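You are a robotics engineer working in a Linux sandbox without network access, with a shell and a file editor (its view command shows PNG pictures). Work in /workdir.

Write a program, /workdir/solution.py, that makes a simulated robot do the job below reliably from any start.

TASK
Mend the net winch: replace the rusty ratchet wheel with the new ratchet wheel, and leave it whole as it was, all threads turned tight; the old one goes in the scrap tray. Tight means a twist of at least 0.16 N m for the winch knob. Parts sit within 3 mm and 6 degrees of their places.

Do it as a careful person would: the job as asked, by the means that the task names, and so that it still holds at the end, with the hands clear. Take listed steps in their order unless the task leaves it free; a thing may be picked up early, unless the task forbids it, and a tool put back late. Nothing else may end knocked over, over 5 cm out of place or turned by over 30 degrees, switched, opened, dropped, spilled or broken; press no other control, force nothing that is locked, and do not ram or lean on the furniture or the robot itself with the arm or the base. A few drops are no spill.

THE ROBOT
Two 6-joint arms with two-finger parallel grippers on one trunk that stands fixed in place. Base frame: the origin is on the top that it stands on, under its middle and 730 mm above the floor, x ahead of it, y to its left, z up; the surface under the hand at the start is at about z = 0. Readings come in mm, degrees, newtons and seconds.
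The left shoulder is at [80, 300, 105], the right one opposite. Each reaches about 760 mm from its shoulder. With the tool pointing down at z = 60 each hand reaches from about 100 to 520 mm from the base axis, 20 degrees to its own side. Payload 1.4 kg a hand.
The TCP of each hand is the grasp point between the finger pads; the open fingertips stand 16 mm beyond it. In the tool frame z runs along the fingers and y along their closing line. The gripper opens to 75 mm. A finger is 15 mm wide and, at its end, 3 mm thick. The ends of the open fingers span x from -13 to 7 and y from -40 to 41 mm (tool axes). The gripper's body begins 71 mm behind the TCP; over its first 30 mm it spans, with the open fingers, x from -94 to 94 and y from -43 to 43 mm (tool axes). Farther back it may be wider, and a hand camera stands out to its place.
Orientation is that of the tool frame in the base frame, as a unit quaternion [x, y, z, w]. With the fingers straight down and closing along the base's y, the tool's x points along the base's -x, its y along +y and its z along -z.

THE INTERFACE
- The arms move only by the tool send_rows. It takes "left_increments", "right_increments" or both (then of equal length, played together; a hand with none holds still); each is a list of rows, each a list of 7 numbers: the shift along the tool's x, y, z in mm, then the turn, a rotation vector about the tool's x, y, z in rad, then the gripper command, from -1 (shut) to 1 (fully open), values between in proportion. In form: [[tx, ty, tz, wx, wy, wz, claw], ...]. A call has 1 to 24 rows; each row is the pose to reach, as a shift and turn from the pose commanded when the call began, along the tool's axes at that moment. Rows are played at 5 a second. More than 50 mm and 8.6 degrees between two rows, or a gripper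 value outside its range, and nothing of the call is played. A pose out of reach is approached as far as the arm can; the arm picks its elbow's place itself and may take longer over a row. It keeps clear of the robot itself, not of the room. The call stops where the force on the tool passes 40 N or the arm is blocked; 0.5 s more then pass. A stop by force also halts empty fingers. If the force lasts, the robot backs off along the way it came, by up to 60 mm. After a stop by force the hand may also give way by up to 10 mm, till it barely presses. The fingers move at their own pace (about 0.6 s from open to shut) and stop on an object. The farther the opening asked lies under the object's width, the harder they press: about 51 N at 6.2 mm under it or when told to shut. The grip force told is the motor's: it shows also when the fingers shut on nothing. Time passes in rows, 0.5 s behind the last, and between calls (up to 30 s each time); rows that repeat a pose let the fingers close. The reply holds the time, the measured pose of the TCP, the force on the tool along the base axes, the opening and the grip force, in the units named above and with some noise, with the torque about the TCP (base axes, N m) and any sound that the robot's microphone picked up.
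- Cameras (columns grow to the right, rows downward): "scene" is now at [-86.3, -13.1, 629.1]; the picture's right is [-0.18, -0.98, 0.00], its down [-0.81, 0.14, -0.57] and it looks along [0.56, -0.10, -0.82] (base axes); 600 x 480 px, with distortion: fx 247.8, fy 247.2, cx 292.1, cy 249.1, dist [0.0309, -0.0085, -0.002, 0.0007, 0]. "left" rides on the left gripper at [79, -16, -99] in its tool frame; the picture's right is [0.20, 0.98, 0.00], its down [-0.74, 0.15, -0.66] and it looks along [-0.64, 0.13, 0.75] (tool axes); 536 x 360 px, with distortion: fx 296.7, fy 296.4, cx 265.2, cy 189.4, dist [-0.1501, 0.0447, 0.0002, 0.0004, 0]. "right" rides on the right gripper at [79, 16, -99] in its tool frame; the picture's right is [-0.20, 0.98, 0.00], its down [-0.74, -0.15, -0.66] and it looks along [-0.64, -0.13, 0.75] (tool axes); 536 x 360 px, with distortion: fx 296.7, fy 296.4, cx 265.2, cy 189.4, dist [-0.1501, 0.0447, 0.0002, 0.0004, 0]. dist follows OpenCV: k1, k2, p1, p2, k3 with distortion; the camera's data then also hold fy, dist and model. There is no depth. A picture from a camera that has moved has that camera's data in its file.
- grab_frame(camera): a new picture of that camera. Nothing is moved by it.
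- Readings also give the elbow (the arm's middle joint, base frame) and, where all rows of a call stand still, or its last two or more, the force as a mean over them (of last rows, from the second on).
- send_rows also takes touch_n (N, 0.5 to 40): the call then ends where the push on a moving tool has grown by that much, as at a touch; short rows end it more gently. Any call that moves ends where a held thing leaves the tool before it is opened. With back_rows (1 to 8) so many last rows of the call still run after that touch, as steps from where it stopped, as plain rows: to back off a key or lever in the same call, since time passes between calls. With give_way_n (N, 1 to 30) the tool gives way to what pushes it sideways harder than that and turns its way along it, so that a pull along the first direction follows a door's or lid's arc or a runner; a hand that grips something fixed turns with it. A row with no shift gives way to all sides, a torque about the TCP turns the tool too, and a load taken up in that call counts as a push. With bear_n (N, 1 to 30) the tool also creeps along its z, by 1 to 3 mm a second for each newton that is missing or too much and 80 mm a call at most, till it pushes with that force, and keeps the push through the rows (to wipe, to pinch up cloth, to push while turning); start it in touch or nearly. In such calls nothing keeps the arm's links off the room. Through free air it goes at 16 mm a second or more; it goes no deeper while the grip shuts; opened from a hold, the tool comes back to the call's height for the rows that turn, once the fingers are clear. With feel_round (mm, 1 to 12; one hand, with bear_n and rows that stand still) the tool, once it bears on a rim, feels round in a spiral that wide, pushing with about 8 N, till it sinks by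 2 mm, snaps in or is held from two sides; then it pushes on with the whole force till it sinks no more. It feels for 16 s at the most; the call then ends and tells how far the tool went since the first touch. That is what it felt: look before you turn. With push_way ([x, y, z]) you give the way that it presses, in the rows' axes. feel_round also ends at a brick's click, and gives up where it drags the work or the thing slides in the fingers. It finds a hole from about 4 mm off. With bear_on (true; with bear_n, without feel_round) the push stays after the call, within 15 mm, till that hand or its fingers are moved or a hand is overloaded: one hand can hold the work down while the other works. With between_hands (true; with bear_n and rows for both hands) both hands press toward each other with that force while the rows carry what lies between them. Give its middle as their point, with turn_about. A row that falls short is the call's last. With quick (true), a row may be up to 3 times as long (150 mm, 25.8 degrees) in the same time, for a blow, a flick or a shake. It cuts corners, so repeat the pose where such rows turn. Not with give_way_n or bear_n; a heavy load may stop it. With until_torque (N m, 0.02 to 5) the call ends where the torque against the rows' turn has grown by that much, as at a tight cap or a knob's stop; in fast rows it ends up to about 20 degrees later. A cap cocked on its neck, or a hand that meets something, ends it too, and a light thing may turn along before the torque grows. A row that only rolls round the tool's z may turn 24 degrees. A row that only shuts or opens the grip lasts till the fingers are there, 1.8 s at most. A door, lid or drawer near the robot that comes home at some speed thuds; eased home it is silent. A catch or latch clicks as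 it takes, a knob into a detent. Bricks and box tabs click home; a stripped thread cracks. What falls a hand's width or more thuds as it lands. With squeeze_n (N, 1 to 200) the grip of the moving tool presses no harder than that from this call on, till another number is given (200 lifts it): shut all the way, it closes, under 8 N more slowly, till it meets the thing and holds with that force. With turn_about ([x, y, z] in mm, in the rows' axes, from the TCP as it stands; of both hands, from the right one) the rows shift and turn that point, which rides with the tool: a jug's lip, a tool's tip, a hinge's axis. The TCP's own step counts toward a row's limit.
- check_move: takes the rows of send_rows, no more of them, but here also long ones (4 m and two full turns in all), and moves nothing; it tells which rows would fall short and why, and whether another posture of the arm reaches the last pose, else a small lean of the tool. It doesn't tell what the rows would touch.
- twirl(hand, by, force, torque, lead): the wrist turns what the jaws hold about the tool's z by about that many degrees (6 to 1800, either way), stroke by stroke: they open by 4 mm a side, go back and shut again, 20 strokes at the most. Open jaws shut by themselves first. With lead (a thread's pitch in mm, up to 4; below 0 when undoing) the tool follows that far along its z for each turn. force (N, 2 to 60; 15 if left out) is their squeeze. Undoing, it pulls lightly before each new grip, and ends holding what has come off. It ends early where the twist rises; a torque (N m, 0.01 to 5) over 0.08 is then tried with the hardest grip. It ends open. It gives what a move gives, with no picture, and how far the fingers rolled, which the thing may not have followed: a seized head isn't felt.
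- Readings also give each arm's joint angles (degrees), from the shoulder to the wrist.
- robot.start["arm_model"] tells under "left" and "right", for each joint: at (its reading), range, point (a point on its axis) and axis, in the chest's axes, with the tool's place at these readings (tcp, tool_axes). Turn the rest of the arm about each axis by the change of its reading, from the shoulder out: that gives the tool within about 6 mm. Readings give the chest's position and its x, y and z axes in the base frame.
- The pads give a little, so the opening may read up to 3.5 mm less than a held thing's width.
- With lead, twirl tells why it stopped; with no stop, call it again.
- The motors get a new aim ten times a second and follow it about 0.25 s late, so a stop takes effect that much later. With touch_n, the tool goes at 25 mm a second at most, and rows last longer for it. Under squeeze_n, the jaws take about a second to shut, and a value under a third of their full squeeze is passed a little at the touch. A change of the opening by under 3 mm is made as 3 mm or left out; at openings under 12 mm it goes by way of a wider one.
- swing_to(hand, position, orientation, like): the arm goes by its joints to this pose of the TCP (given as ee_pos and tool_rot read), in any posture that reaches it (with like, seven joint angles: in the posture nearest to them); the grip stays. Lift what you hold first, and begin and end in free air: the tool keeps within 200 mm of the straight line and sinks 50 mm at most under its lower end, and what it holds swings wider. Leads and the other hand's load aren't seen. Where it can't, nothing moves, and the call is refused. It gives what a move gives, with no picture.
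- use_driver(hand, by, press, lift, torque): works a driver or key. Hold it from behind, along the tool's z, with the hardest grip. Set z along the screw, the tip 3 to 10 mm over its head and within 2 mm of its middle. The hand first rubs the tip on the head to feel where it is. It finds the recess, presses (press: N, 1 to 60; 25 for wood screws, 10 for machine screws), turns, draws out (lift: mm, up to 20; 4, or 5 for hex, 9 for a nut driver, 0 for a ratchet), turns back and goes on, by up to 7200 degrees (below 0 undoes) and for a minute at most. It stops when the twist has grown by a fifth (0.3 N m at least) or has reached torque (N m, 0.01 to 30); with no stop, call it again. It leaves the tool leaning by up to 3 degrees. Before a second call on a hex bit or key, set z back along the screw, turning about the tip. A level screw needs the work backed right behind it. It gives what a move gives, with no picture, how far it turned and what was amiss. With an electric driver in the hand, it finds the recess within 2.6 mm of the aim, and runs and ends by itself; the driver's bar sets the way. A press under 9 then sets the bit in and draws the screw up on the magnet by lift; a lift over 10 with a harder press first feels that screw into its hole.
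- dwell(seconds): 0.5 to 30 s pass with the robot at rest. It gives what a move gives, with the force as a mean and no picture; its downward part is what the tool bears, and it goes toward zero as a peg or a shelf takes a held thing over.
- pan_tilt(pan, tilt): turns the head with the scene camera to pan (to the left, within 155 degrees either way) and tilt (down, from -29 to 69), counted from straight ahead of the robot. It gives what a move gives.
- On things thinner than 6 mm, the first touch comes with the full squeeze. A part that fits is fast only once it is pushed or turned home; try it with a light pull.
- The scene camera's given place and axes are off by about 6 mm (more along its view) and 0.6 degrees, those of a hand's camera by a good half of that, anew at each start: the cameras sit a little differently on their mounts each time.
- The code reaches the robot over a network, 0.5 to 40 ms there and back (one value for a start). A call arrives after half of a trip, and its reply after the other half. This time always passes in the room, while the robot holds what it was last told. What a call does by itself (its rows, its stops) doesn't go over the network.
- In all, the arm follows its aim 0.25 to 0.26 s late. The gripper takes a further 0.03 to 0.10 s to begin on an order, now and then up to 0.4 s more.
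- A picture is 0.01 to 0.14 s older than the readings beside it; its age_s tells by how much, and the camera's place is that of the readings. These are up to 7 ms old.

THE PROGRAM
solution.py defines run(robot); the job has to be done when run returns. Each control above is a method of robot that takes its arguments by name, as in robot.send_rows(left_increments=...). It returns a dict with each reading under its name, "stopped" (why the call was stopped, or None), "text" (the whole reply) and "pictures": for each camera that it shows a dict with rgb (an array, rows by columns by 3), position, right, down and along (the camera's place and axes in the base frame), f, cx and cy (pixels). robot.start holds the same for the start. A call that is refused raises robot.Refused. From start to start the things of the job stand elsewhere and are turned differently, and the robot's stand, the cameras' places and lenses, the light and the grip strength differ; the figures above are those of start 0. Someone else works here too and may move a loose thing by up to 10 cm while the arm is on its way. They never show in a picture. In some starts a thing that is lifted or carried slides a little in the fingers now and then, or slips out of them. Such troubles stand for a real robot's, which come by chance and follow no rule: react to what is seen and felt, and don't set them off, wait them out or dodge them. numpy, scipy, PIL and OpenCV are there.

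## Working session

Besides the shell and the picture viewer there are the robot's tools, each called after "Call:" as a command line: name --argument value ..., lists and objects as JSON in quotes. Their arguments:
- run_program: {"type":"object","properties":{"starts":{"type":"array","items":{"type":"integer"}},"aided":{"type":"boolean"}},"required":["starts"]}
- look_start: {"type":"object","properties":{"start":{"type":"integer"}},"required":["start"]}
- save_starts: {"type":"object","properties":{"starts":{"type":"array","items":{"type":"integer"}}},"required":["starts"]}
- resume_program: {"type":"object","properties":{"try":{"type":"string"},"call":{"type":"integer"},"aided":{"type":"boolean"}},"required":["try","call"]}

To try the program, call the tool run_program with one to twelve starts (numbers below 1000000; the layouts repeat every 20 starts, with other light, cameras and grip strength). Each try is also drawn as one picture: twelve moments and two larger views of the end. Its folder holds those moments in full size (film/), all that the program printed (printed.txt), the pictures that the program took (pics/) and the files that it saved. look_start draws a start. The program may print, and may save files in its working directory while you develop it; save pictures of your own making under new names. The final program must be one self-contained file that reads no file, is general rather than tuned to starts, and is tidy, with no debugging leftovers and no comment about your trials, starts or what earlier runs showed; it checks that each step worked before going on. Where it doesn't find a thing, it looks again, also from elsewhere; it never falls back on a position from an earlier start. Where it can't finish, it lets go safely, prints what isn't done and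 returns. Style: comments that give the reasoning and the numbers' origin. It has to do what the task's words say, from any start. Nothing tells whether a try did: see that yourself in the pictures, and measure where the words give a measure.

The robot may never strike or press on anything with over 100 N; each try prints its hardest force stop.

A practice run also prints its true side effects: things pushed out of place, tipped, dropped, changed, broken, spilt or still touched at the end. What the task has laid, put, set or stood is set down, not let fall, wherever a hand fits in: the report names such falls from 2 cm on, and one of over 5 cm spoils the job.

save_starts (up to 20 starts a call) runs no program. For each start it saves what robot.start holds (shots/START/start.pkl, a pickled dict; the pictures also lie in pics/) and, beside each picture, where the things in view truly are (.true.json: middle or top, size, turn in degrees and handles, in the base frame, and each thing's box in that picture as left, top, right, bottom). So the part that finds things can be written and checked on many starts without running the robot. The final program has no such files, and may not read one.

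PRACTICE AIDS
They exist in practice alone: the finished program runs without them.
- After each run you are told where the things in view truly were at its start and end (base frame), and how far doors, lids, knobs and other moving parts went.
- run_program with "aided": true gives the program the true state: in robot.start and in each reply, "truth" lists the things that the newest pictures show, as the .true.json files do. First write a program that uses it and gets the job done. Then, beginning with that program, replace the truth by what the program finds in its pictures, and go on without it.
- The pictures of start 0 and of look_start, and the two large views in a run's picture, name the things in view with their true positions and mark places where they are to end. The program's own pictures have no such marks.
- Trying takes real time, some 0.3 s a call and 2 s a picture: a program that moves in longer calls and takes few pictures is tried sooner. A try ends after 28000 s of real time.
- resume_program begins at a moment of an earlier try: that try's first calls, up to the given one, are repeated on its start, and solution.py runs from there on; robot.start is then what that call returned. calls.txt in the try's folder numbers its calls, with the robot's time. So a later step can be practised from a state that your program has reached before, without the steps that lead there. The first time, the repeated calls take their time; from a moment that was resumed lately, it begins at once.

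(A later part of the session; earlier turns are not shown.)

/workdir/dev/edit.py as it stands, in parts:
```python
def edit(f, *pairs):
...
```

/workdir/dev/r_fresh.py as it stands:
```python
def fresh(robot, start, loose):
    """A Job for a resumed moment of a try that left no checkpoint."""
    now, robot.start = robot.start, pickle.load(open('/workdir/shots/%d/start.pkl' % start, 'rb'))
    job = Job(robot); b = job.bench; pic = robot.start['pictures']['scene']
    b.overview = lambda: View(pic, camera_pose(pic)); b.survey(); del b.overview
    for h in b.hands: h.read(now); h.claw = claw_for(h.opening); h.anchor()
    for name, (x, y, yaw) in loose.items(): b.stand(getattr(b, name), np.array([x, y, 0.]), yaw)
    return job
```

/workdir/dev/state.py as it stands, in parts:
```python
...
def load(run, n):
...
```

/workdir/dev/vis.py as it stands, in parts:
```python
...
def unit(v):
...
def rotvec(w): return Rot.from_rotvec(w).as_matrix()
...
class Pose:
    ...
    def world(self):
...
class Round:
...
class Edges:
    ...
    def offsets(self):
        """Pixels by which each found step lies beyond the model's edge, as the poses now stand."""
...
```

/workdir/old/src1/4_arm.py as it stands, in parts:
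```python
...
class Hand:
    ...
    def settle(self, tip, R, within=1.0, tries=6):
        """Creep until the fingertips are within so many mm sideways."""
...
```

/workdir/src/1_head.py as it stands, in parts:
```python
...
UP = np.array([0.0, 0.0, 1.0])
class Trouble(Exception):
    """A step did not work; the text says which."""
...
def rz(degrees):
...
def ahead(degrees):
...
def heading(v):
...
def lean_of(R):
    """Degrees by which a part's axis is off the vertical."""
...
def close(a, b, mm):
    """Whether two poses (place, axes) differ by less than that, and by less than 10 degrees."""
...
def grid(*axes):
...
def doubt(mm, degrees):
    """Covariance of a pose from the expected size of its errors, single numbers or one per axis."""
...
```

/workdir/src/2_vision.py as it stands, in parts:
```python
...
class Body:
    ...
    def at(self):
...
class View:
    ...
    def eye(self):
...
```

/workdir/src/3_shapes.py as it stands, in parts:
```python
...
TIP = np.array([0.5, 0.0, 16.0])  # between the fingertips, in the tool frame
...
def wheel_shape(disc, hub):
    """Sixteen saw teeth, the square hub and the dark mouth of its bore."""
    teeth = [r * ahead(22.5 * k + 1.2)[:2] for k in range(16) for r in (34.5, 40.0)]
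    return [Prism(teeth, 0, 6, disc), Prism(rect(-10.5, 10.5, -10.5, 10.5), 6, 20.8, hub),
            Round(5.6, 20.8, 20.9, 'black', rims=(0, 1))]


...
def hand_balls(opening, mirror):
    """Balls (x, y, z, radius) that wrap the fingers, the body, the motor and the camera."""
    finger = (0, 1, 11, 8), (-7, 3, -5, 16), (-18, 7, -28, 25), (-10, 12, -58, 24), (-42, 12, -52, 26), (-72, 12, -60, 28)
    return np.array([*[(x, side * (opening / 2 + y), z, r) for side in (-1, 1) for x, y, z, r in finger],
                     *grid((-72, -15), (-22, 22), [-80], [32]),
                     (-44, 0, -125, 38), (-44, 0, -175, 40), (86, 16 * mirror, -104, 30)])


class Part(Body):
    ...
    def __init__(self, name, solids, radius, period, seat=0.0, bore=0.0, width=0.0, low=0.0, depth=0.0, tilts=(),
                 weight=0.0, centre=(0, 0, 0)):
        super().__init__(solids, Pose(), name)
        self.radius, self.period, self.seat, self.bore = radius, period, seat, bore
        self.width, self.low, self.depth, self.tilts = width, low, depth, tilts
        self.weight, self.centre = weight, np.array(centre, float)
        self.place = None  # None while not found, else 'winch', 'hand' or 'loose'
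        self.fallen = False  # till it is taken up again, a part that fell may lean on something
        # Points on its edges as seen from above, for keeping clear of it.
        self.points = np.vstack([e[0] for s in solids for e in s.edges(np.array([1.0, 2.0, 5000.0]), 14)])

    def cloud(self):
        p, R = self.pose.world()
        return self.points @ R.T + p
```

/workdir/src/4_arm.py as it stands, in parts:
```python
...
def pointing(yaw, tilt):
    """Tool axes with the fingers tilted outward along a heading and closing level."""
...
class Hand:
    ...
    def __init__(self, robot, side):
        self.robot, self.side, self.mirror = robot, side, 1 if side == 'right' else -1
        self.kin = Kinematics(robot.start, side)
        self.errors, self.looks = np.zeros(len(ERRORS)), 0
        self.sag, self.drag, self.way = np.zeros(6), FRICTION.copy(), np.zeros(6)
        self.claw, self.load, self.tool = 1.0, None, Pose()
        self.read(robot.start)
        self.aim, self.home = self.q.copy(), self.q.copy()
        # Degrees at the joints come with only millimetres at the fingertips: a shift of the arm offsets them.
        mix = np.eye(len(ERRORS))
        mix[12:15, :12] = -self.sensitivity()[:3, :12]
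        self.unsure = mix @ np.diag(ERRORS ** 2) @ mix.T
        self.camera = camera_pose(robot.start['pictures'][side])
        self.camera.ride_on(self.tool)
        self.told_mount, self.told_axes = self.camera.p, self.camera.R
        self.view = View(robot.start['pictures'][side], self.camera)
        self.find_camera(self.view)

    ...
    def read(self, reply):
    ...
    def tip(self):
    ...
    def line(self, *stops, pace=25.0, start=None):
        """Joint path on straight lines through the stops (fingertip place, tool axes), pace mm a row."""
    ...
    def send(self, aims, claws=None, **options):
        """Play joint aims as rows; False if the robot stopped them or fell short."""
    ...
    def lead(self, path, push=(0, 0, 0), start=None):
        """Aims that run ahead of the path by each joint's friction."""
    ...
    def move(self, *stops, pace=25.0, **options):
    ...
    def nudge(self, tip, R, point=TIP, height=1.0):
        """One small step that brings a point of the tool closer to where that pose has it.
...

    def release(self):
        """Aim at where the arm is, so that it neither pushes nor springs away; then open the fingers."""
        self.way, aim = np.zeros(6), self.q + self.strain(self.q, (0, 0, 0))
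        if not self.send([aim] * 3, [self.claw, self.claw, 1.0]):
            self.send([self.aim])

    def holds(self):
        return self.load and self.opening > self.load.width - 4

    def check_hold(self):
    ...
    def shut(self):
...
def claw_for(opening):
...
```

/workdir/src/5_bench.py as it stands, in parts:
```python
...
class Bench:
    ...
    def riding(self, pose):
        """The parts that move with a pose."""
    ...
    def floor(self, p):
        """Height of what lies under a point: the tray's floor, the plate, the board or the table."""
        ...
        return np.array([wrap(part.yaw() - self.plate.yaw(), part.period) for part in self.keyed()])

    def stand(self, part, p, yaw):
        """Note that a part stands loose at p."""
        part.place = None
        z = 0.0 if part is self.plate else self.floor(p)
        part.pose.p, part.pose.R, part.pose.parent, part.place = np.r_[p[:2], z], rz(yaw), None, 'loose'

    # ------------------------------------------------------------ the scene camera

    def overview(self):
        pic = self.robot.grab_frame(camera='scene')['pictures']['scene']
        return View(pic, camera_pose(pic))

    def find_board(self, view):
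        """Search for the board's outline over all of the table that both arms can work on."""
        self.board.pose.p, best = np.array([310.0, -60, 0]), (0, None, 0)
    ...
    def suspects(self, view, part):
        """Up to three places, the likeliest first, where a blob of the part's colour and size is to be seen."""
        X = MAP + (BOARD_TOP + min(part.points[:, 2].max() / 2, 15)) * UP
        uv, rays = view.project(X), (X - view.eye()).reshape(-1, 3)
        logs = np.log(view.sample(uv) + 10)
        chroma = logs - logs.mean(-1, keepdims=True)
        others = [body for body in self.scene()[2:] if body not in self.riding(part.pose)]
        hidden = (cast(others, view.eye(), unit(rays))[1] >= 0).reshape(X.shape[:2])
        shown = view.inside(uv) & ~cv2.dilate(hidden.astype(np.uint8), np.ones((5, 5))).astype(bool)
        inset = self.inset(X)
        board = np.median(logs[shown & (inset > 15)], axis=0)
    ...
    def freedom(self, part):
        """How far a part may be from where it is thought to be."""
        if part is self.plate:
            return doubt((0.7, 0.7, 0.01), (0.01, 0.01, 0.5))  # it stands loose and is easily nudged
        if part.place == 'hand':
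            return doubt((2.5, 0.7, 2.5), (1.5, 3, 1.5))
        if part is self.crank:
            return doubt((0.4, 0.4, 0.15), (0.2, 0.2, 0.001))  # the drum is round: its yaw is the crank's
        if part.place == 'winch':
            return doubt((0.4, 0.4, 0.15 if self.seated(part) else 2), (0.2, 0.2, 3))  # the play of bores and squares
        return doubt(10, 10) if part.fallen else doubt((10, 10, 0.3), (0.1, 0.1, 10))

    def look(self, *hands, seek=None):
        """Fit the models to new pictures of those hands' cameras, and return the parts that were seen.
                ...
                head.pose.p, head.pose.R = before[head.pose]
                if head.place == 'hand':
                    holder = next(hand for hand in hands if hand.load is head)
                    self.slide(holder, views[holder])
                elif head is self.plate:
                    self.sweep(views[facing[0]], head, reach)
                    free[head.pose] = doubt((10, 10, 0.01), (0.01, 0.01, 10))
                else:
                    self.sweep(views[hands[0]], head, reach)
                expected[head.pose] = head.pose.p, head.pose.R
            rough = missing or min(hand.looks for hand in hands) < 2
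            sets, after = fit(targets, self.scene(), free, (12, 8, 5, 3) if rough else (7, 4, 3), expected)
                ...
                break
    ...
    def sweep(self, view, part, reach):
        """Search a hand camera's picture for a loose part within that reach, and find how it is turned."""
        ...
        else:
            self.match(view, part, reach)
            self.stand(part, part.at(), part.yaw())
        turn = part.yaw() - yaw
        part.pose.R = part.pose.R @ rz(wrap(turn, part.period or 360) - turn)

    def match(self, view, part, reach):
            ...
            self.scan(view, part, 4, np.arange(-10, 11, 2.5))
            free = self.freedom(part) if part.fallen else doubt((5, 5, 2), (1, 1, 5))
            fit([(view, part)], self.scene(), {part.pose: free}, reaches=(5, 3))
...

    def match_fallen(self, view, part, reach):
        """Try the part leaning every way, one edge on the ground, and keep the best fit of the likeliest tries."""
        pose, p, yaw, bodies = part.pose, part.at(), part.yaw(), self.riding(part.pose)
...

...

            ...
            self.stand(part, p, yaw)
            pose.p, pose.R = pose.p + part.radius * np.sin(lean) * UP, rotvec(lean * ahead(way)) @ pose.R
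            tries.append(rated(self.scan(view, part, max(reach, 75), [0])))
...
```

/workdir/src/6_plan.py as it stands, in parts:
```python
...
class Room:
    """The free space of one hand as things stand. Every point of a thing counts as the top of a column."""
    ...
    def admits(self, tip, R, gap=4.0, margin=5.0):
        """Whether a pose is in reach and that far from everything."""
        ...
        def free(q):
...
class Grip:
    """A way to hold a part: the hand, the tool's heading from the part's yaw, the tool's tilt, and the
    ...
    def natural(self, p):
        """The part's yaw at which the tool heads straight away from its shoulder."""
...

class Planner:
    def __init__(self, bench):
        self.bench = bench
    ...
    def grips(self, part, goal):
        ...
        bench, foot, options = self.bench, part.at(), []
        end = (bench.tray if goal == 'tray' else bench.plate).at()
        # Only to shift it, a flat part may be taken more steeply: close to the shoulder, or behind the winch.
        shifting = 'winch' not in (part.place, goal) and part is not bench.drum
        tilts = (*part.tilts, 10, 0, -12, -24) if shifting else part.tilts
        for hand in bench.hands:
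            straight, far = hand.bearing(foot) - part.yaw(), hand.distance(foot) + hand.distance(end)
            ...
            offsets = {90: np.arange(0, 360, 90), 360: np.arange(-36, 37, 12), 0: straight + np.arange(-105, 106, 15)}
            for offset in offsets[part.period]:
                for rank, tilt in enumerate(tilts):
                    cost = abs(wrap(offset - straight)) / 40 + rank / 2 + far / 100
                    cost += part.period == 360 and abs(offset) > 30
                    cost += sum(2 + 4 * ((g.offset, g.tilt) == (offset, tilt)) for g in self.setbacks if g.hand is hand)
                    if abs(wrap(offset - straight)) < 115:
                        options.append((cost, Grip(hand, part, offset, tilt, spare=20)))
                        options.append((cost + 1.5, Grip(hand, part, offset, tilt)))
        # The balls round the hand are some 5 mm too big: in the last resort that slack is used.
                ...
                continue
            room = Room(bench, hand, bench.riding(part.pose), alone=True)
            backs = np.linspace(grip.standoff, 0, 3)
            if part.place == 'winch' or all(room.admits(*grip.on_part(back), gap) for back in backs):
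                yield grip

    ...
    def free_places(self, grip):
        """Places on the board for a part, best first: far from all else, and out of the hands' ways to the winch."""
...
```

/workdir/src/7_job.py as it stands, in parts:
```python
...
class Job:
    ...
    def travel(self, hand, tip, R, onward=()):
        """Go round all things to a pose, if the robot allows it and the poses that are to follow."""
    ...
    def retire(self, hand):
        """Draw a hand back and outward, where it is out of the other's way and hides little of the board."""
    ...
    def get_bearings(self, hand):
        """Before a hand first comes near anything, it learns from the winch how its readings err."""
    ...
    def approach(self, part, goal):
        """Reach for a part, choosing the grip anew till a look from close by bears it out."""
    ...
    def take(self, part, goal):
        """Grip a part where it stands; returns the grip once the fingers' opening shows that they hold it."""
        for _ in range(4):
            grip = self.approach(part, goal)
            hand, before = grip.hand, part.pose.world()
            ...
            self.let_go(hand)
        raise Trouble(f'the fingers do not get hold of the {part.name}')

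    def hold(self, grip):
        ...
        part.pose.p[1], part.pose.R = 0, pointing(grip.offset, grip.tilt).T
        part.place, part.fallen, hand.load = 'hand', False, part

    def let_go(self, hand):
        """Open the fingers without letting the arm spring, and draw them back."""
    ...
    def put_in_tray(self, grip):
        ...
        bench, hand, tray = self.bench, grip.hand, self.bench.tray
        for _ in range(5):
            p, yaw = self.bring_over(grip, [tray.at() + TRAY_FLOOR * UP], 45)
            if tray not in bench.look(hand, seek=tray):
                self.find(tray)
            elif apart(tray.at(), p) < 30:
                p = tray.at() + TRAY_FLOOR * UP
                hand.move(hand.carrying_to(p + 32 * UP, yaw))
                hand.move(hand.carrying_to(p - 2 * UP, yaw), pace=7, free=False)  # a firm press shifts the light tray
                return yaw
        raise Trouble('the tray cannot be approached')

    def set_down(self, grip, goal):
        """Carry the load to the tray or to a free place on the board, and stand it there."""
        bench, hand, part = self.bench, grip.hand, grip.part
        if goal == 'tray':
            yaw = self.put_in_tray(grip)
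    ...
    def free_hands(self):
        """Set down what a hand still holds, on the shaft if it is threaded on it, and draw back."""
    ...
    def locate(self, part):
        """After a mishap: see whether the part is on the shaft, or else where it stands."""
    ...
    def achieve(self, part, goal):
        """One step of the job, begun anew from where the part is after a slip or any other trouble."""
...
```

```bash
cd /workdir && python3 - <<'E'
exec(open('dev/edit.py').read())
edit('src/3_shapes.py',
 ("    finger = (0, 1, 11, 8), (-7, 3, -5, 16), (-18, 7, -28, 25), (-10, 12, -58, 24), (-42, 12, -52, 26), (-72, 12, -60, 28)\n",
  "    finger = [(0, 1, 11, 8), (-7, 3, -5, 16), (-18, 7, -28, 25),\n              (-10, 12, -58, 24), (-42, 12, -52, 26), (-72, 12, -60, 28)]\n"),
 ('"""Sixteen saw teeth, the square hub and the dark mouth of its bore."""','"""Sixteen saw teeth, the square hub and the dark mouths of its bore."""'),
 ("            Round(5.6, 20.8, 20.9, 'black', rims=(0, 1))]","            Round(5.6, 20.8, 20.9, 'black', rims=(0, 1)), Round(5.6, -0.1, 0, 'black', rims=(1, 0))]"),
 ("till it is taken up again, a part that fell may lean on something","till it is taken up again, a part that fell may lean on something or lie upturned"),
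 ("""5000.0]), 14)])
""","""5000.0]), 14)])
        self.height = self.points[:, 2].max()

    def upturned(self):
        return self.place == 'loose' and self.pose.R[2, 2] < 0

    def leans(self):
        return self.fallen and 3 < lean_of(self.pose.R) < 177
"""))
edit('src/4_arm.py',
 ("self.claw, self.load, self.tool = 1.0, None, Pose()","self.claw, self.load, self.span, self.tool = 1.0, None, 0.0, Pose()"),
 ("self.opening > self.load.width - 4","self.opening > self.span - 4"),
 ('''    def release(self):
''','''    def settle(self, tip, R):
        """Nudge the fingertips on to a pose. Friction leaves them up to 5 mm off; False if more holds them back."""
        for _ in range(3):
            if 1.6 < np.linalg.norm(self.tip() - tip) < 9:
                self.nudge(tip, R)
        return np.linalg.norm(self.tip() - tip) < 5

    def hinge(self, tip, R, openings):
        """Move to a pose while the fingers go evenly from one opening to another."""
        aims = self.lead(self.line((tip, R), pace=4))
        claws = [claw_for(opening) for opening in np.linspace(*openings, len(aims))]
        self.send([self.aim] * 2 + aims, claws[:1] * 2 + claws)

    def release(self):
'''))
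edit('src/5_bench.py',
 (('    def stand(self, part, p, yaw):','    # ------------------------------------------------------------ the scene camera'),
'''    def stand(self, part, p, yaw, upturned=False):
        """Note that a part stands loose at p."""
        part.place = None
        z = 0.0 if part is self.plate else self.floor(p) + upturned * part.height
        part.pose.p, part.pose.R = np.r_[p[:2], z], rz(yaw) @ rotvec([upturned * np.pi, 0, 0])
        part.pose.parent, part.place = None, 'loose'

'''),
 ("min(part.points[:, 2].max() / 2, 15)","min(part.height / 2, 15)"),
 ("return doubt(10, 10) if part.fallen else","return doubt(10, 10) if part.leans() else"),
 ("""                    self.sweep(views[hands[0]], head, reach)
""","""                    self.sweep(views[hands[0]], head, reach)
                    free[head.pose] = self.freedom(head)
"""),
 ("""            self.match(view, part, reach)
            self.stand(part, part.at(), part.yaw())
        turn = part.yaw() - yaw
""","""            self.match(view, part, reach)
        if not part.leans():
            self.stand(part, part.at(), part.yaw(), part.upturned())
        turn = (part.yaw() - yaw) * np.sign(part.pose.R[2, 2])
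"""),
 ("free = self.freedom(part) if part.fallen else doubt((5, 5, 2), (1, 1, 5))","free = self.freedom(part) if part.leans() else doubt((5, 5, 2), (1, 1, 5))"),
 (('''        """Try the part leaning every way''','''            pose.p, pose.R = pose.p + part.radius'''),
'''        """Try the part flat and leaning every way, a wheel also upturned, and keep the best fit of the likeliest."""
        pose, p, yaw, bodies = part.pose, part.at(), part.yaw(), self.riding(part.pose)
        tries, best = [(1.0, pose.p, pose.R)], (0, pose.p, pose.R)

        def rated(score):
            # Seen edge-on, a part would match any straight edge; lying flat, it has less freedom to match by chance.
            facing = unit(view.eye() - pose.p) @ pose.R[:, 2] * np.sign(pose.R[2, 2])
            return score * (facing > 0.25) * (1 if part.leans() else 1.15), pose.p, pose.R

        leans = [(0, 0), *grid(np.radians([13, 26, 39]), np.arange(0, 360, 30))]
        for upturned, (lean, way) in product({False, part in (self.old, self.new)}, leans):
            self.stand(part, p, yaw, upturned)
'''))
edit('src/6_plan.py',
 ('''class Planner:
''','''class Pinch(Grip):
    """A hold on the faces of an upturned wheel, whose disc is wider than the jaws. The tool leans sideways, so that
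    one fingertip slides along the ground under the rim; the sign of the tilt tells which."""

    def pose(self, foot, yaw, back=0.0):
        # With the jaws 36 mm open, the lower pad then meets the rim 18 mm from its tip and the upper one clears it.
        R = pointing(yaw + self.offset, abs(self.tilt)) @ rz(90 * np.sign(self.tilt))
        return foot + 15 * UP - 11 * ahead(yaw + self.offset) - back * R[:, 2], R

    def on_part(self, back=0.0):
        (p, axes), (tip, R) = self.part.pose.world(), self.pose(-self.part.height * UP, 0, back)
        axes = axes * [1, -1, -1]
        return p + axes @ tip, axes @ R


class Planner:
'''),
 ('''        end = (bench.tray if goal == 'tray' else bench.plate).at()
''','''        end = (bench.tray if goal == 'tray' else bench.plate).at()
'''),
 ('''        tilts = (*part.tilts, 10, 0, -12, -24) if shifting else part.tilts
''','''        kind, period, tilts = Grip, part.period, (*part.tilts, 10, 0, -12, -24) if shifting else part.tilts
        if part.upturned():
            kind, period, tilts, goal = Pinch, 0, (45, -45), 'aside'
'''),
 ("for offset in offsets[part.period]:","for offset in offsets[period]:"),
 ("cost += part.period == 360 and","cost += period == 360 and"),
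 ("options.append((cost, Grip(hand","options.append((cost, kind(hand"),
 ("options.append((cost + 1.5, Grip(hand","options.append((cost + 1.5, kind(hand"),
 ('''            room = Room(bench, hand, bench.riding(part.pose), alone=True)
            backs = np.linspace(grip.standoff, 0, 3)
            if part.place == 'winch' or all(room.admits(*grip.on_part(back), gap) for back in backs):
''','''            room, (tip, R) = Room(bench, hand, bench.riding(part.pose), alone=True), grip.on_part()
            poses = *map(grip.on_part, np.linspace(grip.standoff, 0, 3)), (tip + 30 * UP, R)
            if part.place == 'winch' or all(room.admits(*pose, gap) for pose in poses):
'''))
edit('src/7_job.py',
 (('''        for _ in range(4):
            grip = self.approach(part, goal)''','''        raise Trouble(f'the fingers do not get hold'''),
'''        for _ in range(5):
            grip = self.approach(part, goal)
            hand, before = grip.hand, part.pose.world()
            hand.move(grip.on_part(back=35 if part.period else 20), pace=18)
            if part in self.bench.look(hand, seek=part) and close(part.pose.world(), before, 8):
                if part.upturned():
                    self.turn_over(grip)
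                    continue
                if hand.move(grip.on_part(), pace=12) and hand.settle(*grip.on_part()):
                    hand.shut()
                    if abs(hand.opening - part.width) < 3:
                        return grip
                self.planner.setbacks.append(grip)
            self.let_go(hand)
'''),
 ("part.place, part.fallen, hand.load = 'hand', False, part\n",
  '''part.place, part.fallen, hand.load, hand.span = 'hand', False, part, part.width

    def turn_over(self, pinch):
        """Right an upturned wheel: pinch its rim, roll the hand by half a turn, and lay the wheel down again."""
        hand, wheel, side = pinch.hand, pinch.part, np.sign(pinch.tilt)

        def shifted(pose, on, up):
            return pose[0] + on * ahead(heading(pose[1][:, 2])) + up * UP, pose[1]

        # As the pads close on the 6 mm disc, it swings up about its far edge: its rim goes 13 mm on and 32 mm up.
        pose, hand.claw = pinch.on_part(), claw_for(36)
        hand.move(shifted(pose, -14, -3), shifted(pose, 0, -3), pace=5, free=False)
        hand.hinge(*shifted(pose, 13, 32), openings=(21, 0))
        hand.move(shifted(pose, 13, 60), pace=12)
        wheel.pose.p, wheel.pose.R = TIP + [0, 3 * side, 22], rotvec([side * np.pi / 2, 0, 0])
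        wheel.pose.parent, wheel.place, hand.load, hand.span = hand.tool, 'hand', wheel, 6
        hand.check_hold()
        rolled, room = Pinch(hand, wheel, 0, -pinch.tilt), Room(self.bench, hand)
        for turn, p in product((0, -30, 30), self.planner.free_places(rolled)):
            pose = rolled.pose(p, rolled.natural(p) + turn)
            if room.admits(*shifted(pose, 13, 55), gap=12) and room.admits(*shifted(pose, -45, 32)):
                with suppress(NoWay):
                    self.travel(hand, *shifted(pose, 13, 55), onward=[pose, shifted(pose, -30, 0)])
                    break
        else:
            raise Trouble(f'there is no room to turn the {wheel.name} over')
        hand.move(shifted(pose, 13, 32), pace=7, free=False)
        hand.hinge(*pose, openings=(4, 22))
        hand.load = None
        self.bench.stand(wheel, p, 0)
        hand.move(shifted(pose, -30, 0), pace=5, free=False)
        self.let_go(hand)
'''))
E
awk 'length>120{print FILENAME": "FNR}' src/*.py
cat > /tmp/ck.py <<'E'
def main(robot):
    job = fresh(robot, 316, dict(knob=(411, -182, 0), drum=(441, 59, -55), old=(291, -5, 0))); b = job.bench; b.old.fallen = True
    job.free_hands(); job.get_bearings(b.hands[0]); job.locate(b.old); job.achieve(b.old, 'tray')
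    for h in b.hands: job.retire(h)
E
cp /tmp/ck.py dev/r_316.py; dev/build.sh dev/r_fresh.py /tmp/ck.py
(python3 dev/mock.py 0 1 2 3 4 5 6 7 8 9 > /tmp/mock.txt 2>&1 & python3 dev/mock.py 10 11 12 13 14 15 16 17 18 19 > /tmp/mock2.txt 2>&1; wait); cat /tmp/mock.txt /tmp/mock2.txt | grep -v '^  *|' | cut -c1-100
```

```text
0 None ok 305s 137 calls 48 pics cpu 5 (8.9, 46, 'left', 'drum', 'carry>set_do>low>move>follow>') 
1 None ok 294s 132 calls 47 pics cpu 5 (8.2, 2, 'right', 'knob', 'get_be>watch>travel>travel>follow>
2 None ok 279s 116 calls 48 pics cpu 5 (8.9, 45, 'left', 'rusty wheel', 'c>carry>set_do>let_go>relea
3 None ok 283s 116 calls 48 pics cpu 5 (9.0, 25, 'left', 'knob', 'carry>set_do>low>move>follow>') 
4 None ok 292s 135 calls 48 pics cpu 5 (7.2, 44, 'left', 'drum', 'carry>set_do>low>move>follow>') 
5 None ok 284s 116 calls 48 pics cpu 6 (4.5, 71, 'left', 'drum', 'achiev>c>carry>move>follow>') 
6 None ok 287s 123 calls 51 pics cpu 5 (7.3, 38, 'left', 'drum', 'carry>set_do>low>move>follow>') 
7 None ok 301s 135 calls 48 pics cpu 6 (4.6, 81, 'left', 'drum', 'achiev>c>carry>move>follow>') 
8 None ok 299s 125 calls 51 pics cpu 6 (8.8, 40, 'left', 'drum', 'carry>set_do>low>move>follow>') 
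9 None ok 294s 132 calls 47 pics cpu 5 (4.4, 81, 'left', 'drum', 'achiev>c>carry>move>follow>') 
10 None ok 298s 135 calls 48 pics cpu 5 (4.6, 81, 'left', 'drum', 'achiev>c>carry>move>follow>') 
11 None ok 290s 120 calls 50 pics cpu 5 (6.9, 88, 'left', 'knob', 'c>carry>take>move>follow>') 
12 None ok 312s 138 calls 48 pics cpu 6 (8.1, 36, 'right', 'knob', 'c>carry>set_do>let_go>releas>') 
13 None ok 294s 135 calls 48 pics cpu 5 (8.7, 55, 'left', 'rusty wheel', 'c>carry>set_do>let_go>rele
14 None ok 291s 130 calls 46 pics cpu 5 (-0.0, 84, 'right', 'drum', 'carry>put_on>thread>move>follow
15 None ok 297s 134 calls 47 pics cpu 5 (3.9, 2, 'right', 'knob', 'get_be>watch>travel>travel>follow
16 None ok 290s 118 calls 48 pics cpu 5 (8.9, 36, 'left', 'drum', 'carry>set_do>low>move>follow>') 
17 None ok 292s 135 calls 48 pics cpu 5 (8.9, 44, 'left', 'drum', 'carry>set_do>low>move>follow>') 
18 None ok 292s 123 calls 51 pics cpu 5 (8.6, 49, 'left', 'rusty wheel', 'c>carry>set_do>let_go>rele
19 None ok 299s 125 calls 51 pics cpu 5 (6.2, 76, 'left', 'drum', 'achiev>c>carry>move>follow>') 
```

Call:
resume_program --try "030_start316" --call 84 --aided true

```text
start 316: the program ran to its end; ended at 236 s after 27 calls; force stops 0; side effects: winch ratchet old was dropped, not set down; picture: runs/035_start316/film.png
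truly, at the start (base frame, mm): winch plate middle [287.0, -25.0, 71.0], turned -99.0 degrees; new ratchet wheel middle [258.0, -189.0, 21.0], turned -123.0 degrees; strap drum middle [291.0, -5.0, 77.0], turned -99.0 degrees; winch crank middle [285.0, -40.0, 117.0], turned -99.0 degrees; winch knob middle [291.0, -5.0, 122.0], turned -99.0 degrees; rusty ratchet wheel middle [291.0, -5.0, 45.0], turned -99.0 degrees; winch scrap top [290.0, 152.0, 15.0], turned -93.0 degrees; blue lead middle [383.0, 420.0, 3.0]; scrap tray middle [290.0, 152.0, 25.0], turned -93.0 degrees; yellow lead middle [383.0, 480.0, 3.0]; winch repair board middle [329.0, -95.0, 5.0], turned -93.0 degrees; red lead middle [383.0, 540.0, 3.0]; yellow plug middle [213.0, 496.0, 7.0], turned 90.0 degrees; red plug middle [213.0, 524.0, 7.0], turned 90.0 degrees; winch leaflet middle [623.0, -47.0, 133.0], turned -91.0 degrees; red plug middle [213.0, 556.0, 7.0], turned 90.0 degrees
truly, at the end (base frame, mm): winch plate middle [287.0, -25.0, 71.0], turned -99.0 degrees; new ratchet wheel middle [257.0, -189.0, 21.0], turned -123.0 degrees; strap drum middle [441.0, 59.0, 47.0], turned -55.0 degrees; winch crank middle [461.0, 30.0, 87.0], turned -55.0 degrees; winch knob middle [411.0, -182.0, 18.0], turned 117.0 degrees; rusty ratchet wheel middle [373.0, -24.0, 21.0], turned -79.0 degrees; winch scrap top [290.0, 152.0, 15.0], turned -93.0 degrees; winch repair board middle [329.0, -95.0, 5.0], turned -93.0 degrees; blue plug middle [213.0, 404.0, 7.0], turned 90.0 degrees; blue plug middle [213.0, 436.0, 7.0], turned 90.0 degrees; yellow plug middle [213.0, 464.0, 7.0], turned 90.0 degrees; yellow plug middle [213.0, 496.0, 7.0], turned 90.0 degrees; blue lead middle [383.0, 420.0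, 3.0]; red plug middle [213.0, 524.0, 7.0], turned 90.0 degrees; yellow lead middle [383.0, 480.0, 3.0]; red lead middle [383.0, 540.0, 3.0]
self.take(part, goal)
  File "solution.py", line 2207, in outer
    try: return inner(self, *a, **k)
                ~~~~~^^^^^^^^^^^^^^^
  File "solution.py", line 1620, in take
    grip = self.approach(part, goal)
  File "solution.py", line 2207, in outer
    try: return inner(self, *a, **k)
                ~~~~~^^^^^^^^^^^^^^^
  File "solution.py", line 1607, in approach
    grip = self.reach_for(part, goal)
  File "solution.py", line 2207, in outer
    try: return inner(self, *a, **k)
                ~~~~~^^^^^^^^^^^^^^^
  File "solution.py", line 1599, in reach_for
    raise NoWay(f'no hand can take the {part.name} where it is')
<run_path>.NoWay: no hand can take the rusty wheel where it is

During handling of the above exception, another exception occurred:

Traceback (most recent call last):
  File "solution.py", line 2173, in run
    main(SPY)
    ~~~~^^^^^
  File "solution.py", line 2269, in main
    job.free_hands(); job.get_bearings(b.hands[0]); job.locate(b.old); job.achieve(b.old, 'tray')
                                                                       ~~~~~~~~~~~^^^^^^^^^^^^^^^
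  File "solution.py", line 2207, in outer
    try: return inner(self, *a, **k)
                ~~~~~^^^^^^^^^^^^^^^
  File "solution.py", line 2079, in achieve
    return self.carry(part, goal)
           ~~~~~~~~~~^^^^^^^^^^^^
  File "solution.py", line 2207, in outer
    try: return inner(self, *a, **k)
                ~~~~~^^^^^^^^^^^^^^^
  File "solution.py", line 2003, in carry
    self.carry(part, 'aside')  # to a handier place first
    ~~~~~~~~~~^^^^^^^^^^^^^^^
  File "solution.py", line 2207, in outer
    try: return inner(self, *a, **k)
                ~~~~~^^^^^^^^^^^^^^^
  File "solution.py", line 1999, in carry
    grip = self.take(part, goal)
  File "solution.py", line 2207, in outer
    try: return inner(self, *a, **k)
                ~~~~~^^^^^^^^^^^^^^^
  File "solution.py", line 1620, in take
    grip = self.approach(part, goal)
  File "solution.py", line 2207, in outer
    try: return inner(self, *a, **k)
                ~~~~~^^^^^^^^^^^^^^^
  File "solution.py", line 1607, in approach
    grip = self.reach_for(part, goal)
  File "solution.py", line 2207, in outer
    try: return inner(self, *a, **k)
                ~~~~~^^^^^^^^^^^^^^^
  File "solution.py", line 1599, in reach_for
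    raise NoWay(f'no hand can take the {part.name} where it is')
<run_path>.NoWay: no hand can take the rusty wheel where it is

real time 117 s, cpu 78 s, calls 27
```

```bash
cd /workdir && ls && ls src dev && wc -l src/* && cat runs/035_start316/trace.txt | head -100 && cat runs/035_start316/printed.txt
```

```text
__pycache__
dev
looks
old
pics
runs
shots
solution.py
src
start0
dev:
Df.pkl
Df2.pkl
Dw.pkl
__pycache__
askew.py
base.py
brief.sh
build.sh
collect.py
common.py
cut.sh
drawing.py
e1.py
e2.py
e3.py
edit.py
final.sh
first.py
full.py
go.py
hooks.py
hv.py
kin.py
knobmap.py
lib.py
looks0.pkl
m.py
mc.py
mc_layout.py
mc_lean.py
mc_near.py
mock.py
models.py
mont.py
moves.py
r.py
r_316.py
r_fresh.py
r_lean.py
r_square.py
replay.py
s1.py
s2.py
s3.py
s4.py
s5.py
shapefit.py
slips.py
state.py
t1.py
t2.py
t3.py
t4.py
t5.py
t6.py
t7.py
t8.py
t9.py
t_lean.py
t_lean2.py
t_rep.py
t_tray.py
t_turns.py
truth.py
views4.pkl
vis.py
vreg.py
x1.py
x2.py
x3.py
y1.py

src:
1_head.py
2_vision.py
3_shapes.py
4_arm.py
5_bench.py
6_plan.py
7_job.py
   114 src/1_head.py
   333 src/2_vision.py
   111 src/3_shapes.py
   346 src/4_arm.py
   350 src/5_bench.py
   240 src/6_plan.py
   622 src/7_job.py
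  2116 total
[  0   0s]  SPOT True winch (297.1 -0.7 -0.0)/-98.7/0.0 T-est (-7.1 -4.5 0.0)/-0/0
[  0   0s]  SPOT True scrap (297.1 157.1 11.0)/88.3/0.0 T-est (-7.1 -5.1 0.0)/-1/0
[  0   0s]  SPOT True new w (266.5 -184.2 11.0)/79.7/0.0 T-est (-9.5 -4.8 -0.4)/-23/0
[  2 155s]  free_hands
[  2 155s]   let_go left
[  3 157s]    . release l tip (307.1 7.6 153.2) aim-q (0.0 0.1 -0.1 0.3 0.1 0.1) F (1 -2 1) T (-0.01 0.05 -0.02) o 74.6 
[  4 158s]    . move l tip (279.0 9.1 206.8) aim-q (0.3 0.8 -0.9 0.7 0.8 0.6) F (-2 6 -5) T (-0.05 0.00 -0.06) o 74.6 
[  4 158s]   let_go right
[  5 160s]    . release r tip (271.5 -410.9 163.8) aim-q (0.0 0.0 0.0 0.0 0.0 0.0) F (-0 0 -0) T (0.03 0.01 -0.06) o 74.4 
[  6 161s]    . move r tip (254.3 -405.1 218.7) aim-q (-0.1 0.7 -1.3 1.1 -0.5 -0.4) F (-2 2 -5) T (-0.03 -0.03 -0.08) o 74.4 
[  6 161s]  get_bearings left
[  6 161s]   watch left (297.1 -0.7 -0.0) 150
[  6 161s]    travel left (204.2 117.1 150.0) .
[  8 163s]     . travel l tip (204.2 117.5 150.3) aim-q (-0.4 -0.3 0.5 -0.7 -0.8 -1.1) F (1 -3 3) T (0.06 0.00 0.03) o 74.6 
[  9 163s]   LOOK l d(-4.5 -13.0 11.8) r(-2.6 -2.1 -1.8) winch:0.45 cpu 0.3
[  9 163s]           winch (297.1 -0.7 -0.0)/-98.6/0.0 T-est (-7.1 -4.5 0.0)/-0/0
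[  9 163s]  locate rusty wheel
[  9 163s]   watcher (297.1 -0.7 -0.0) 150
[  9 163s]    retire left
[  9 163s]     travel left (277.5 401.3 160.0) .
[ 11 167s]      . travel l tip (275.6 404.8 158.2) aim-q (0.0 0.4 -0.9 0.7 -0.3 -0.4) F (-3 -1 -3) T (0.04 -0.06 0.04) o 74.6 
[ 11 167s]    watch right (297.1 -0.7 -0.0) 150
[ 11 167s]     travel right (204.0 -118.3 150.0) .
[ 13 170s]      . travel r tip (202.2 -116.8 151.1) aim-q (-0.1 -0.9 1.0 -1.0 0.4 -1.0) F (2 2 3) T (0.01 0.10 -0.04) o 74.4 
[ 14 170s]   LOOK r d(9.6 1.9 -2.3) r(-4.2 -1.6 4.9) winch:0.37 cpu 0.3
[ 14 170s]           winch (297.1 -0.7 -0.0)/-98.8/0.0 T-est (-7.0 -4.5 0.0)/-0/0
[ 15 170s]   LOOK r d(3.3 -2.2 -0.1) r(-0.2 -0.5 1.6) winch:0.58 ~rusty:0.10 cpu 0.1
[ 15 170s]           winch (297.0 -0.8 -0.0)/-99.4/0.0 T-est (-6.8 -4.5 0.0)/0/0
[ 15 170s]   watcher (291.0 -5.0 26.4) 90
[ 15 170s]    retire left
[ 15 170s]    watch right (291.0 -5.0 26.4) 90
[ 15 170s]     travel right (235.5 -75.9 150.0) .
[ 17 172s]      . travel r tip (234.7 -76.4 150.3) aim-q (-0.6 0.5 -0.7 -1.3 -0.7 0.6) F (-2 -3 -3) T (-0.11 -0.01 0.02) o 74.4 
[ 18 172s]   LOOK r d(0.3 -0.3 0.4) r(-0.1 -0.2 0.1) winch:0.62 rusty:0.52 cpu 8.1
[ 18 172s]           winch (297.2 -0.8 -0.0)/-99.6/0.0 T-est (-6.8 -4.5 0.0)/1/0
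[ 18 172s]           rusty (380.4 -20.7 31.9)/10.5/180.0 T-est (-7.4 -3.3 -0.5)/0/179
CHECKPOINT 018_achieve call 18
[ 18 172s]  achieve rusty wheel tray
[ 18 172s]   carry rusty wheel tray
[ 18 172s]    take rusty wheel tray
[ 18 172s]     approach rusty wheel tray
[ 18 172s]      reach_for rusty wheel tray
[ 18 172s]       !! reach_for NoWay no hand can take the rusty wheel where it is
[ 18 172s]      !! approach NoWay no hand can take the rusty wheel where it is
[ 18 172s]     !! take NoWay no hand can take the rusty wheel where it is
[ 18 172s]    carry rusty wheel aside
[ 18 172s]     take rusty wheel aside
[ 18 172s]      approach rusty wheel aside
[ 18 172s]       reach_for rusty wheel aside
[ 18 172s]        !! reach_for NoWay no hand can take the rusty wheel where it is
[ 18 172s]       !! approach NoWay no hand can take the rusty wheel where it is
[ 18 172s]      !! take NoWay no hand can take the rusty wheel where it is
[ 18 172s]     !! carry NoWay no hand can take the rusty wheel where it is
[ 18 172s]    !! carry NoWay no hand can take the rusty wheel where it is
Trying again: no hand can take the rusty wheel where it is
[ 18 172s]   free_hands
[ 18 172s]   locate rusty wheel
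[ 18 172s]    watcher (380.4 -20.7 11.0) 90
[ 18 172s]     retire left
[ 18 172s]     watch right (380.4 -20.7 11.0) 90
[ 18 172s]      travel right (312.5 -79.9 150.0) .
[ 20 182s]       . travel r tip (313.6 -79.6 151.0) aim-q (-0.3 0.4 -0.5 -1.1 -0.8 -0.9) F (-3 -3 -3) T (-0.04 0.00 -0.05) o 74.4 
[ 21 182s]    LOOK r d(1.1 -0.9 0.9) r(0.0 -0.2 -0.1) winch:0.51 rusty:0.56 cpu 8.8
[ 21 182s]            winch (297.0 -0.6 -0.0)/-99.6/0.0 T-est (-6.7 -4.6 0.0)/1/0
[ 21 182s]            rusty (380.6 -19.8 31.9)/55.7/180.0 T-est (-7.6 -4.2 -0.5)/-45/179
[ 21 182s]   carry rusty wheel tray
[ 21 182s]    take rusty wheel tray
[ 21 182s]     approach rusty wheel tray
[ 21 182s]      reach_for rusty wheel tray
[ 21 182s]       !! reach_for NoWay no hand can take the rusty wheel where it is
[ 21 182s]      !! approach NoWay no hand can take the rusty wheel where it is
[ 21 182s]     !! take NoWay no hand can take the rusty wheel where it is
[ 21 182s]    carry rusty wheel aside
[ 21 182s]     take rusty wheel aside
[ 21 182s]      approach rusty wheel aside
[ 21 182s]       reach_for rusty wheel aside
[ 21 182s]        !! reach_for NoWay no hand can take the rusty wheel where it is
[ 21 182s]       !! approach NoWay no hand can take the rusty wheel where it is
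[ 21 182s]      !! take NoWay no hand can take the rusty wheel where it is
[ 21 182s]     !! carry NoWay no hand can take the rusty wheel where it is
[ 21 182s]    !! carry NoWay no hand can take the rusty wheel where it is
Trying again: no hand can take the rusty wheel where it is
[ 21 182s]   free_hands
[ 21 182s]   locate rusty wheel
[ 21 182s]    watcher (380.6 -19.8 11.0) 90
[ 21 182s]     retire left
[ 21 182s]     watch right (380.6 -19.8 11.0) 90
[ 22 182s]    LOOK r d(-0.3 -0.2 0.3) r(0.0 0.0 0.0) winch:0.51 rusty:0.56 cpu 8.8
[ 22 182s]            winch (297.0 -0.6 -0.0)/-99.6/0.0 T-est (-6.6 -4.7 0.0)/1/0
[ 22 182s]            rusty (380.6 -19.9 31.9)/78.1/180.0 T-est (-7.6 -4.1 -0.5)/23/179
[ 22 182s]   carry rusty wheel tray
[ 22 182s]    take rusty wheel tray
[ 22 182s]     approach rusty wheel tray
[ 22 182s]      reach_for rusty wheel tray
[ 22 182s]       !! reach_for NoWay no hand can take the rusty wheel where it is
[ 22 182s]      !! approach NoWay no hand can take the rusty wheel where it is
[ 22 182s]     !! take NoWay no hand can take the rusty wheel where it is
[ 22 182s]    carry rusty wheel aside
[ 22 182s]     take rusty wheel aside
[ 22 182s]      approach rusty wheel aside
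Trying again: no hand can take the rusty wheel where it is
Trying again: no hand can take the rusty wheel where it is
Trying again: no hand can take the rusty wheel where it is
Trying again: no hand can take the rusty wheel where it is
Trying again: no hand can take the rusty wheel where it is
Trying again: no hand can take the rusty wheel where it is
Trying again: no hand can take the rusty wheel where it is
Traceback (most recent call last):
  File "solution.py", line 1999, in carry
    grip = self.take(part, goal)
  File "solution.py", line 2207, in outer
    try: return inner(self, *a, **k)
                ~~~~~^^^^^^^^^^^^^^^
  File "solution.py", line 1620, in take
    grip = self.approach(part, goal)
  File "solution.py", line 2207, in outer
    try: return inner(self, *a, **k)
                ~~~~~^^^^^^^^^^^^^^^
  File "solution.py", line 1607, in approach
    grip = self.reach_for(part, goal)
  File "solution.py", line 2207, in outer
    try: return inner(self, *a, **k)
                ~~~~~^^^^^^^^^^^^^^^
  File "solution.py", line 1599, in reach_for
    raise NoWay(f'no hand can take the {part.name} where it is')
<run_path>.NoWay: no hand can take the rusty wheel where it is

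During handling of the above exception, another exception occurred:

Traceback (most recent call last):
  File "solution.py", line 2173, in run
    main(SPY)
    ~~~~^^^^^
  File "solution.py", line 2269, in main
    job.free_hands(); job.get_bearings(b.hands[0]); job.locate(b.old); job.achieve(b.old, 'tray')
                                                                       ~~~~~~~~~~~^^^^^^^^^^^^^^^
  File "solution.py", line 2207, in outer
    try: return inner(self, *a, **k)
                ~~~~~^^^^^^^^^^^^^^^
  File "solution.py", line 2079, in achieve
    return self.carry(part, goal)
           ~~~~~~~~~~^^^^^^^^^^^^
  File "solution.py", line 2207, in outer
    try: return inner(self, *a, **k)
                ~~~~~^^^^^^^^^^^^^^^
  File "solution.py", line 2003, in carry
    self.carry(part, 'aside')  # to a handier place first
    ~~~~~~~~~~^^^^^^^^^^^^^^^
  File "solution.py", line 2207, in outer
    try: return inner(self, *a, **k)
                ~~~~~^^^^^^^^^^^^^^^
  File "solution.py", line 1999, in carry
    grip = self.take(part, goal)
  File "solution.py", line 2207, in outer
    try: return inner(self, *a, **k)
                ~~~~~^^^^^^^^^^^^^^^
  File "solution.py", line 1620, in take
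    grip = self.approach(part, goal)
  File "solution.py", line 2207, in outer
    try: return inner(self, *a, **k)
                ~~~~~^^^^^^^^^^^^^^^
  File "solution.py", line 1607, in approach
    grip = self.reach_for(part, goal)
  File "solution.py", line 2207, in outer
    try: return inner(self, *a, **k)
                ~~~~~^^^^^^^^^^^^^^^
  File "solution.py", line 1599, in reach_for
    raise NoWay(f'no hand can take the {part.name} where it is')
<run_path>.NoWay: no hand can take the rusty wheel where it is

real time 117 s, cpu 78 s, calls 27
```

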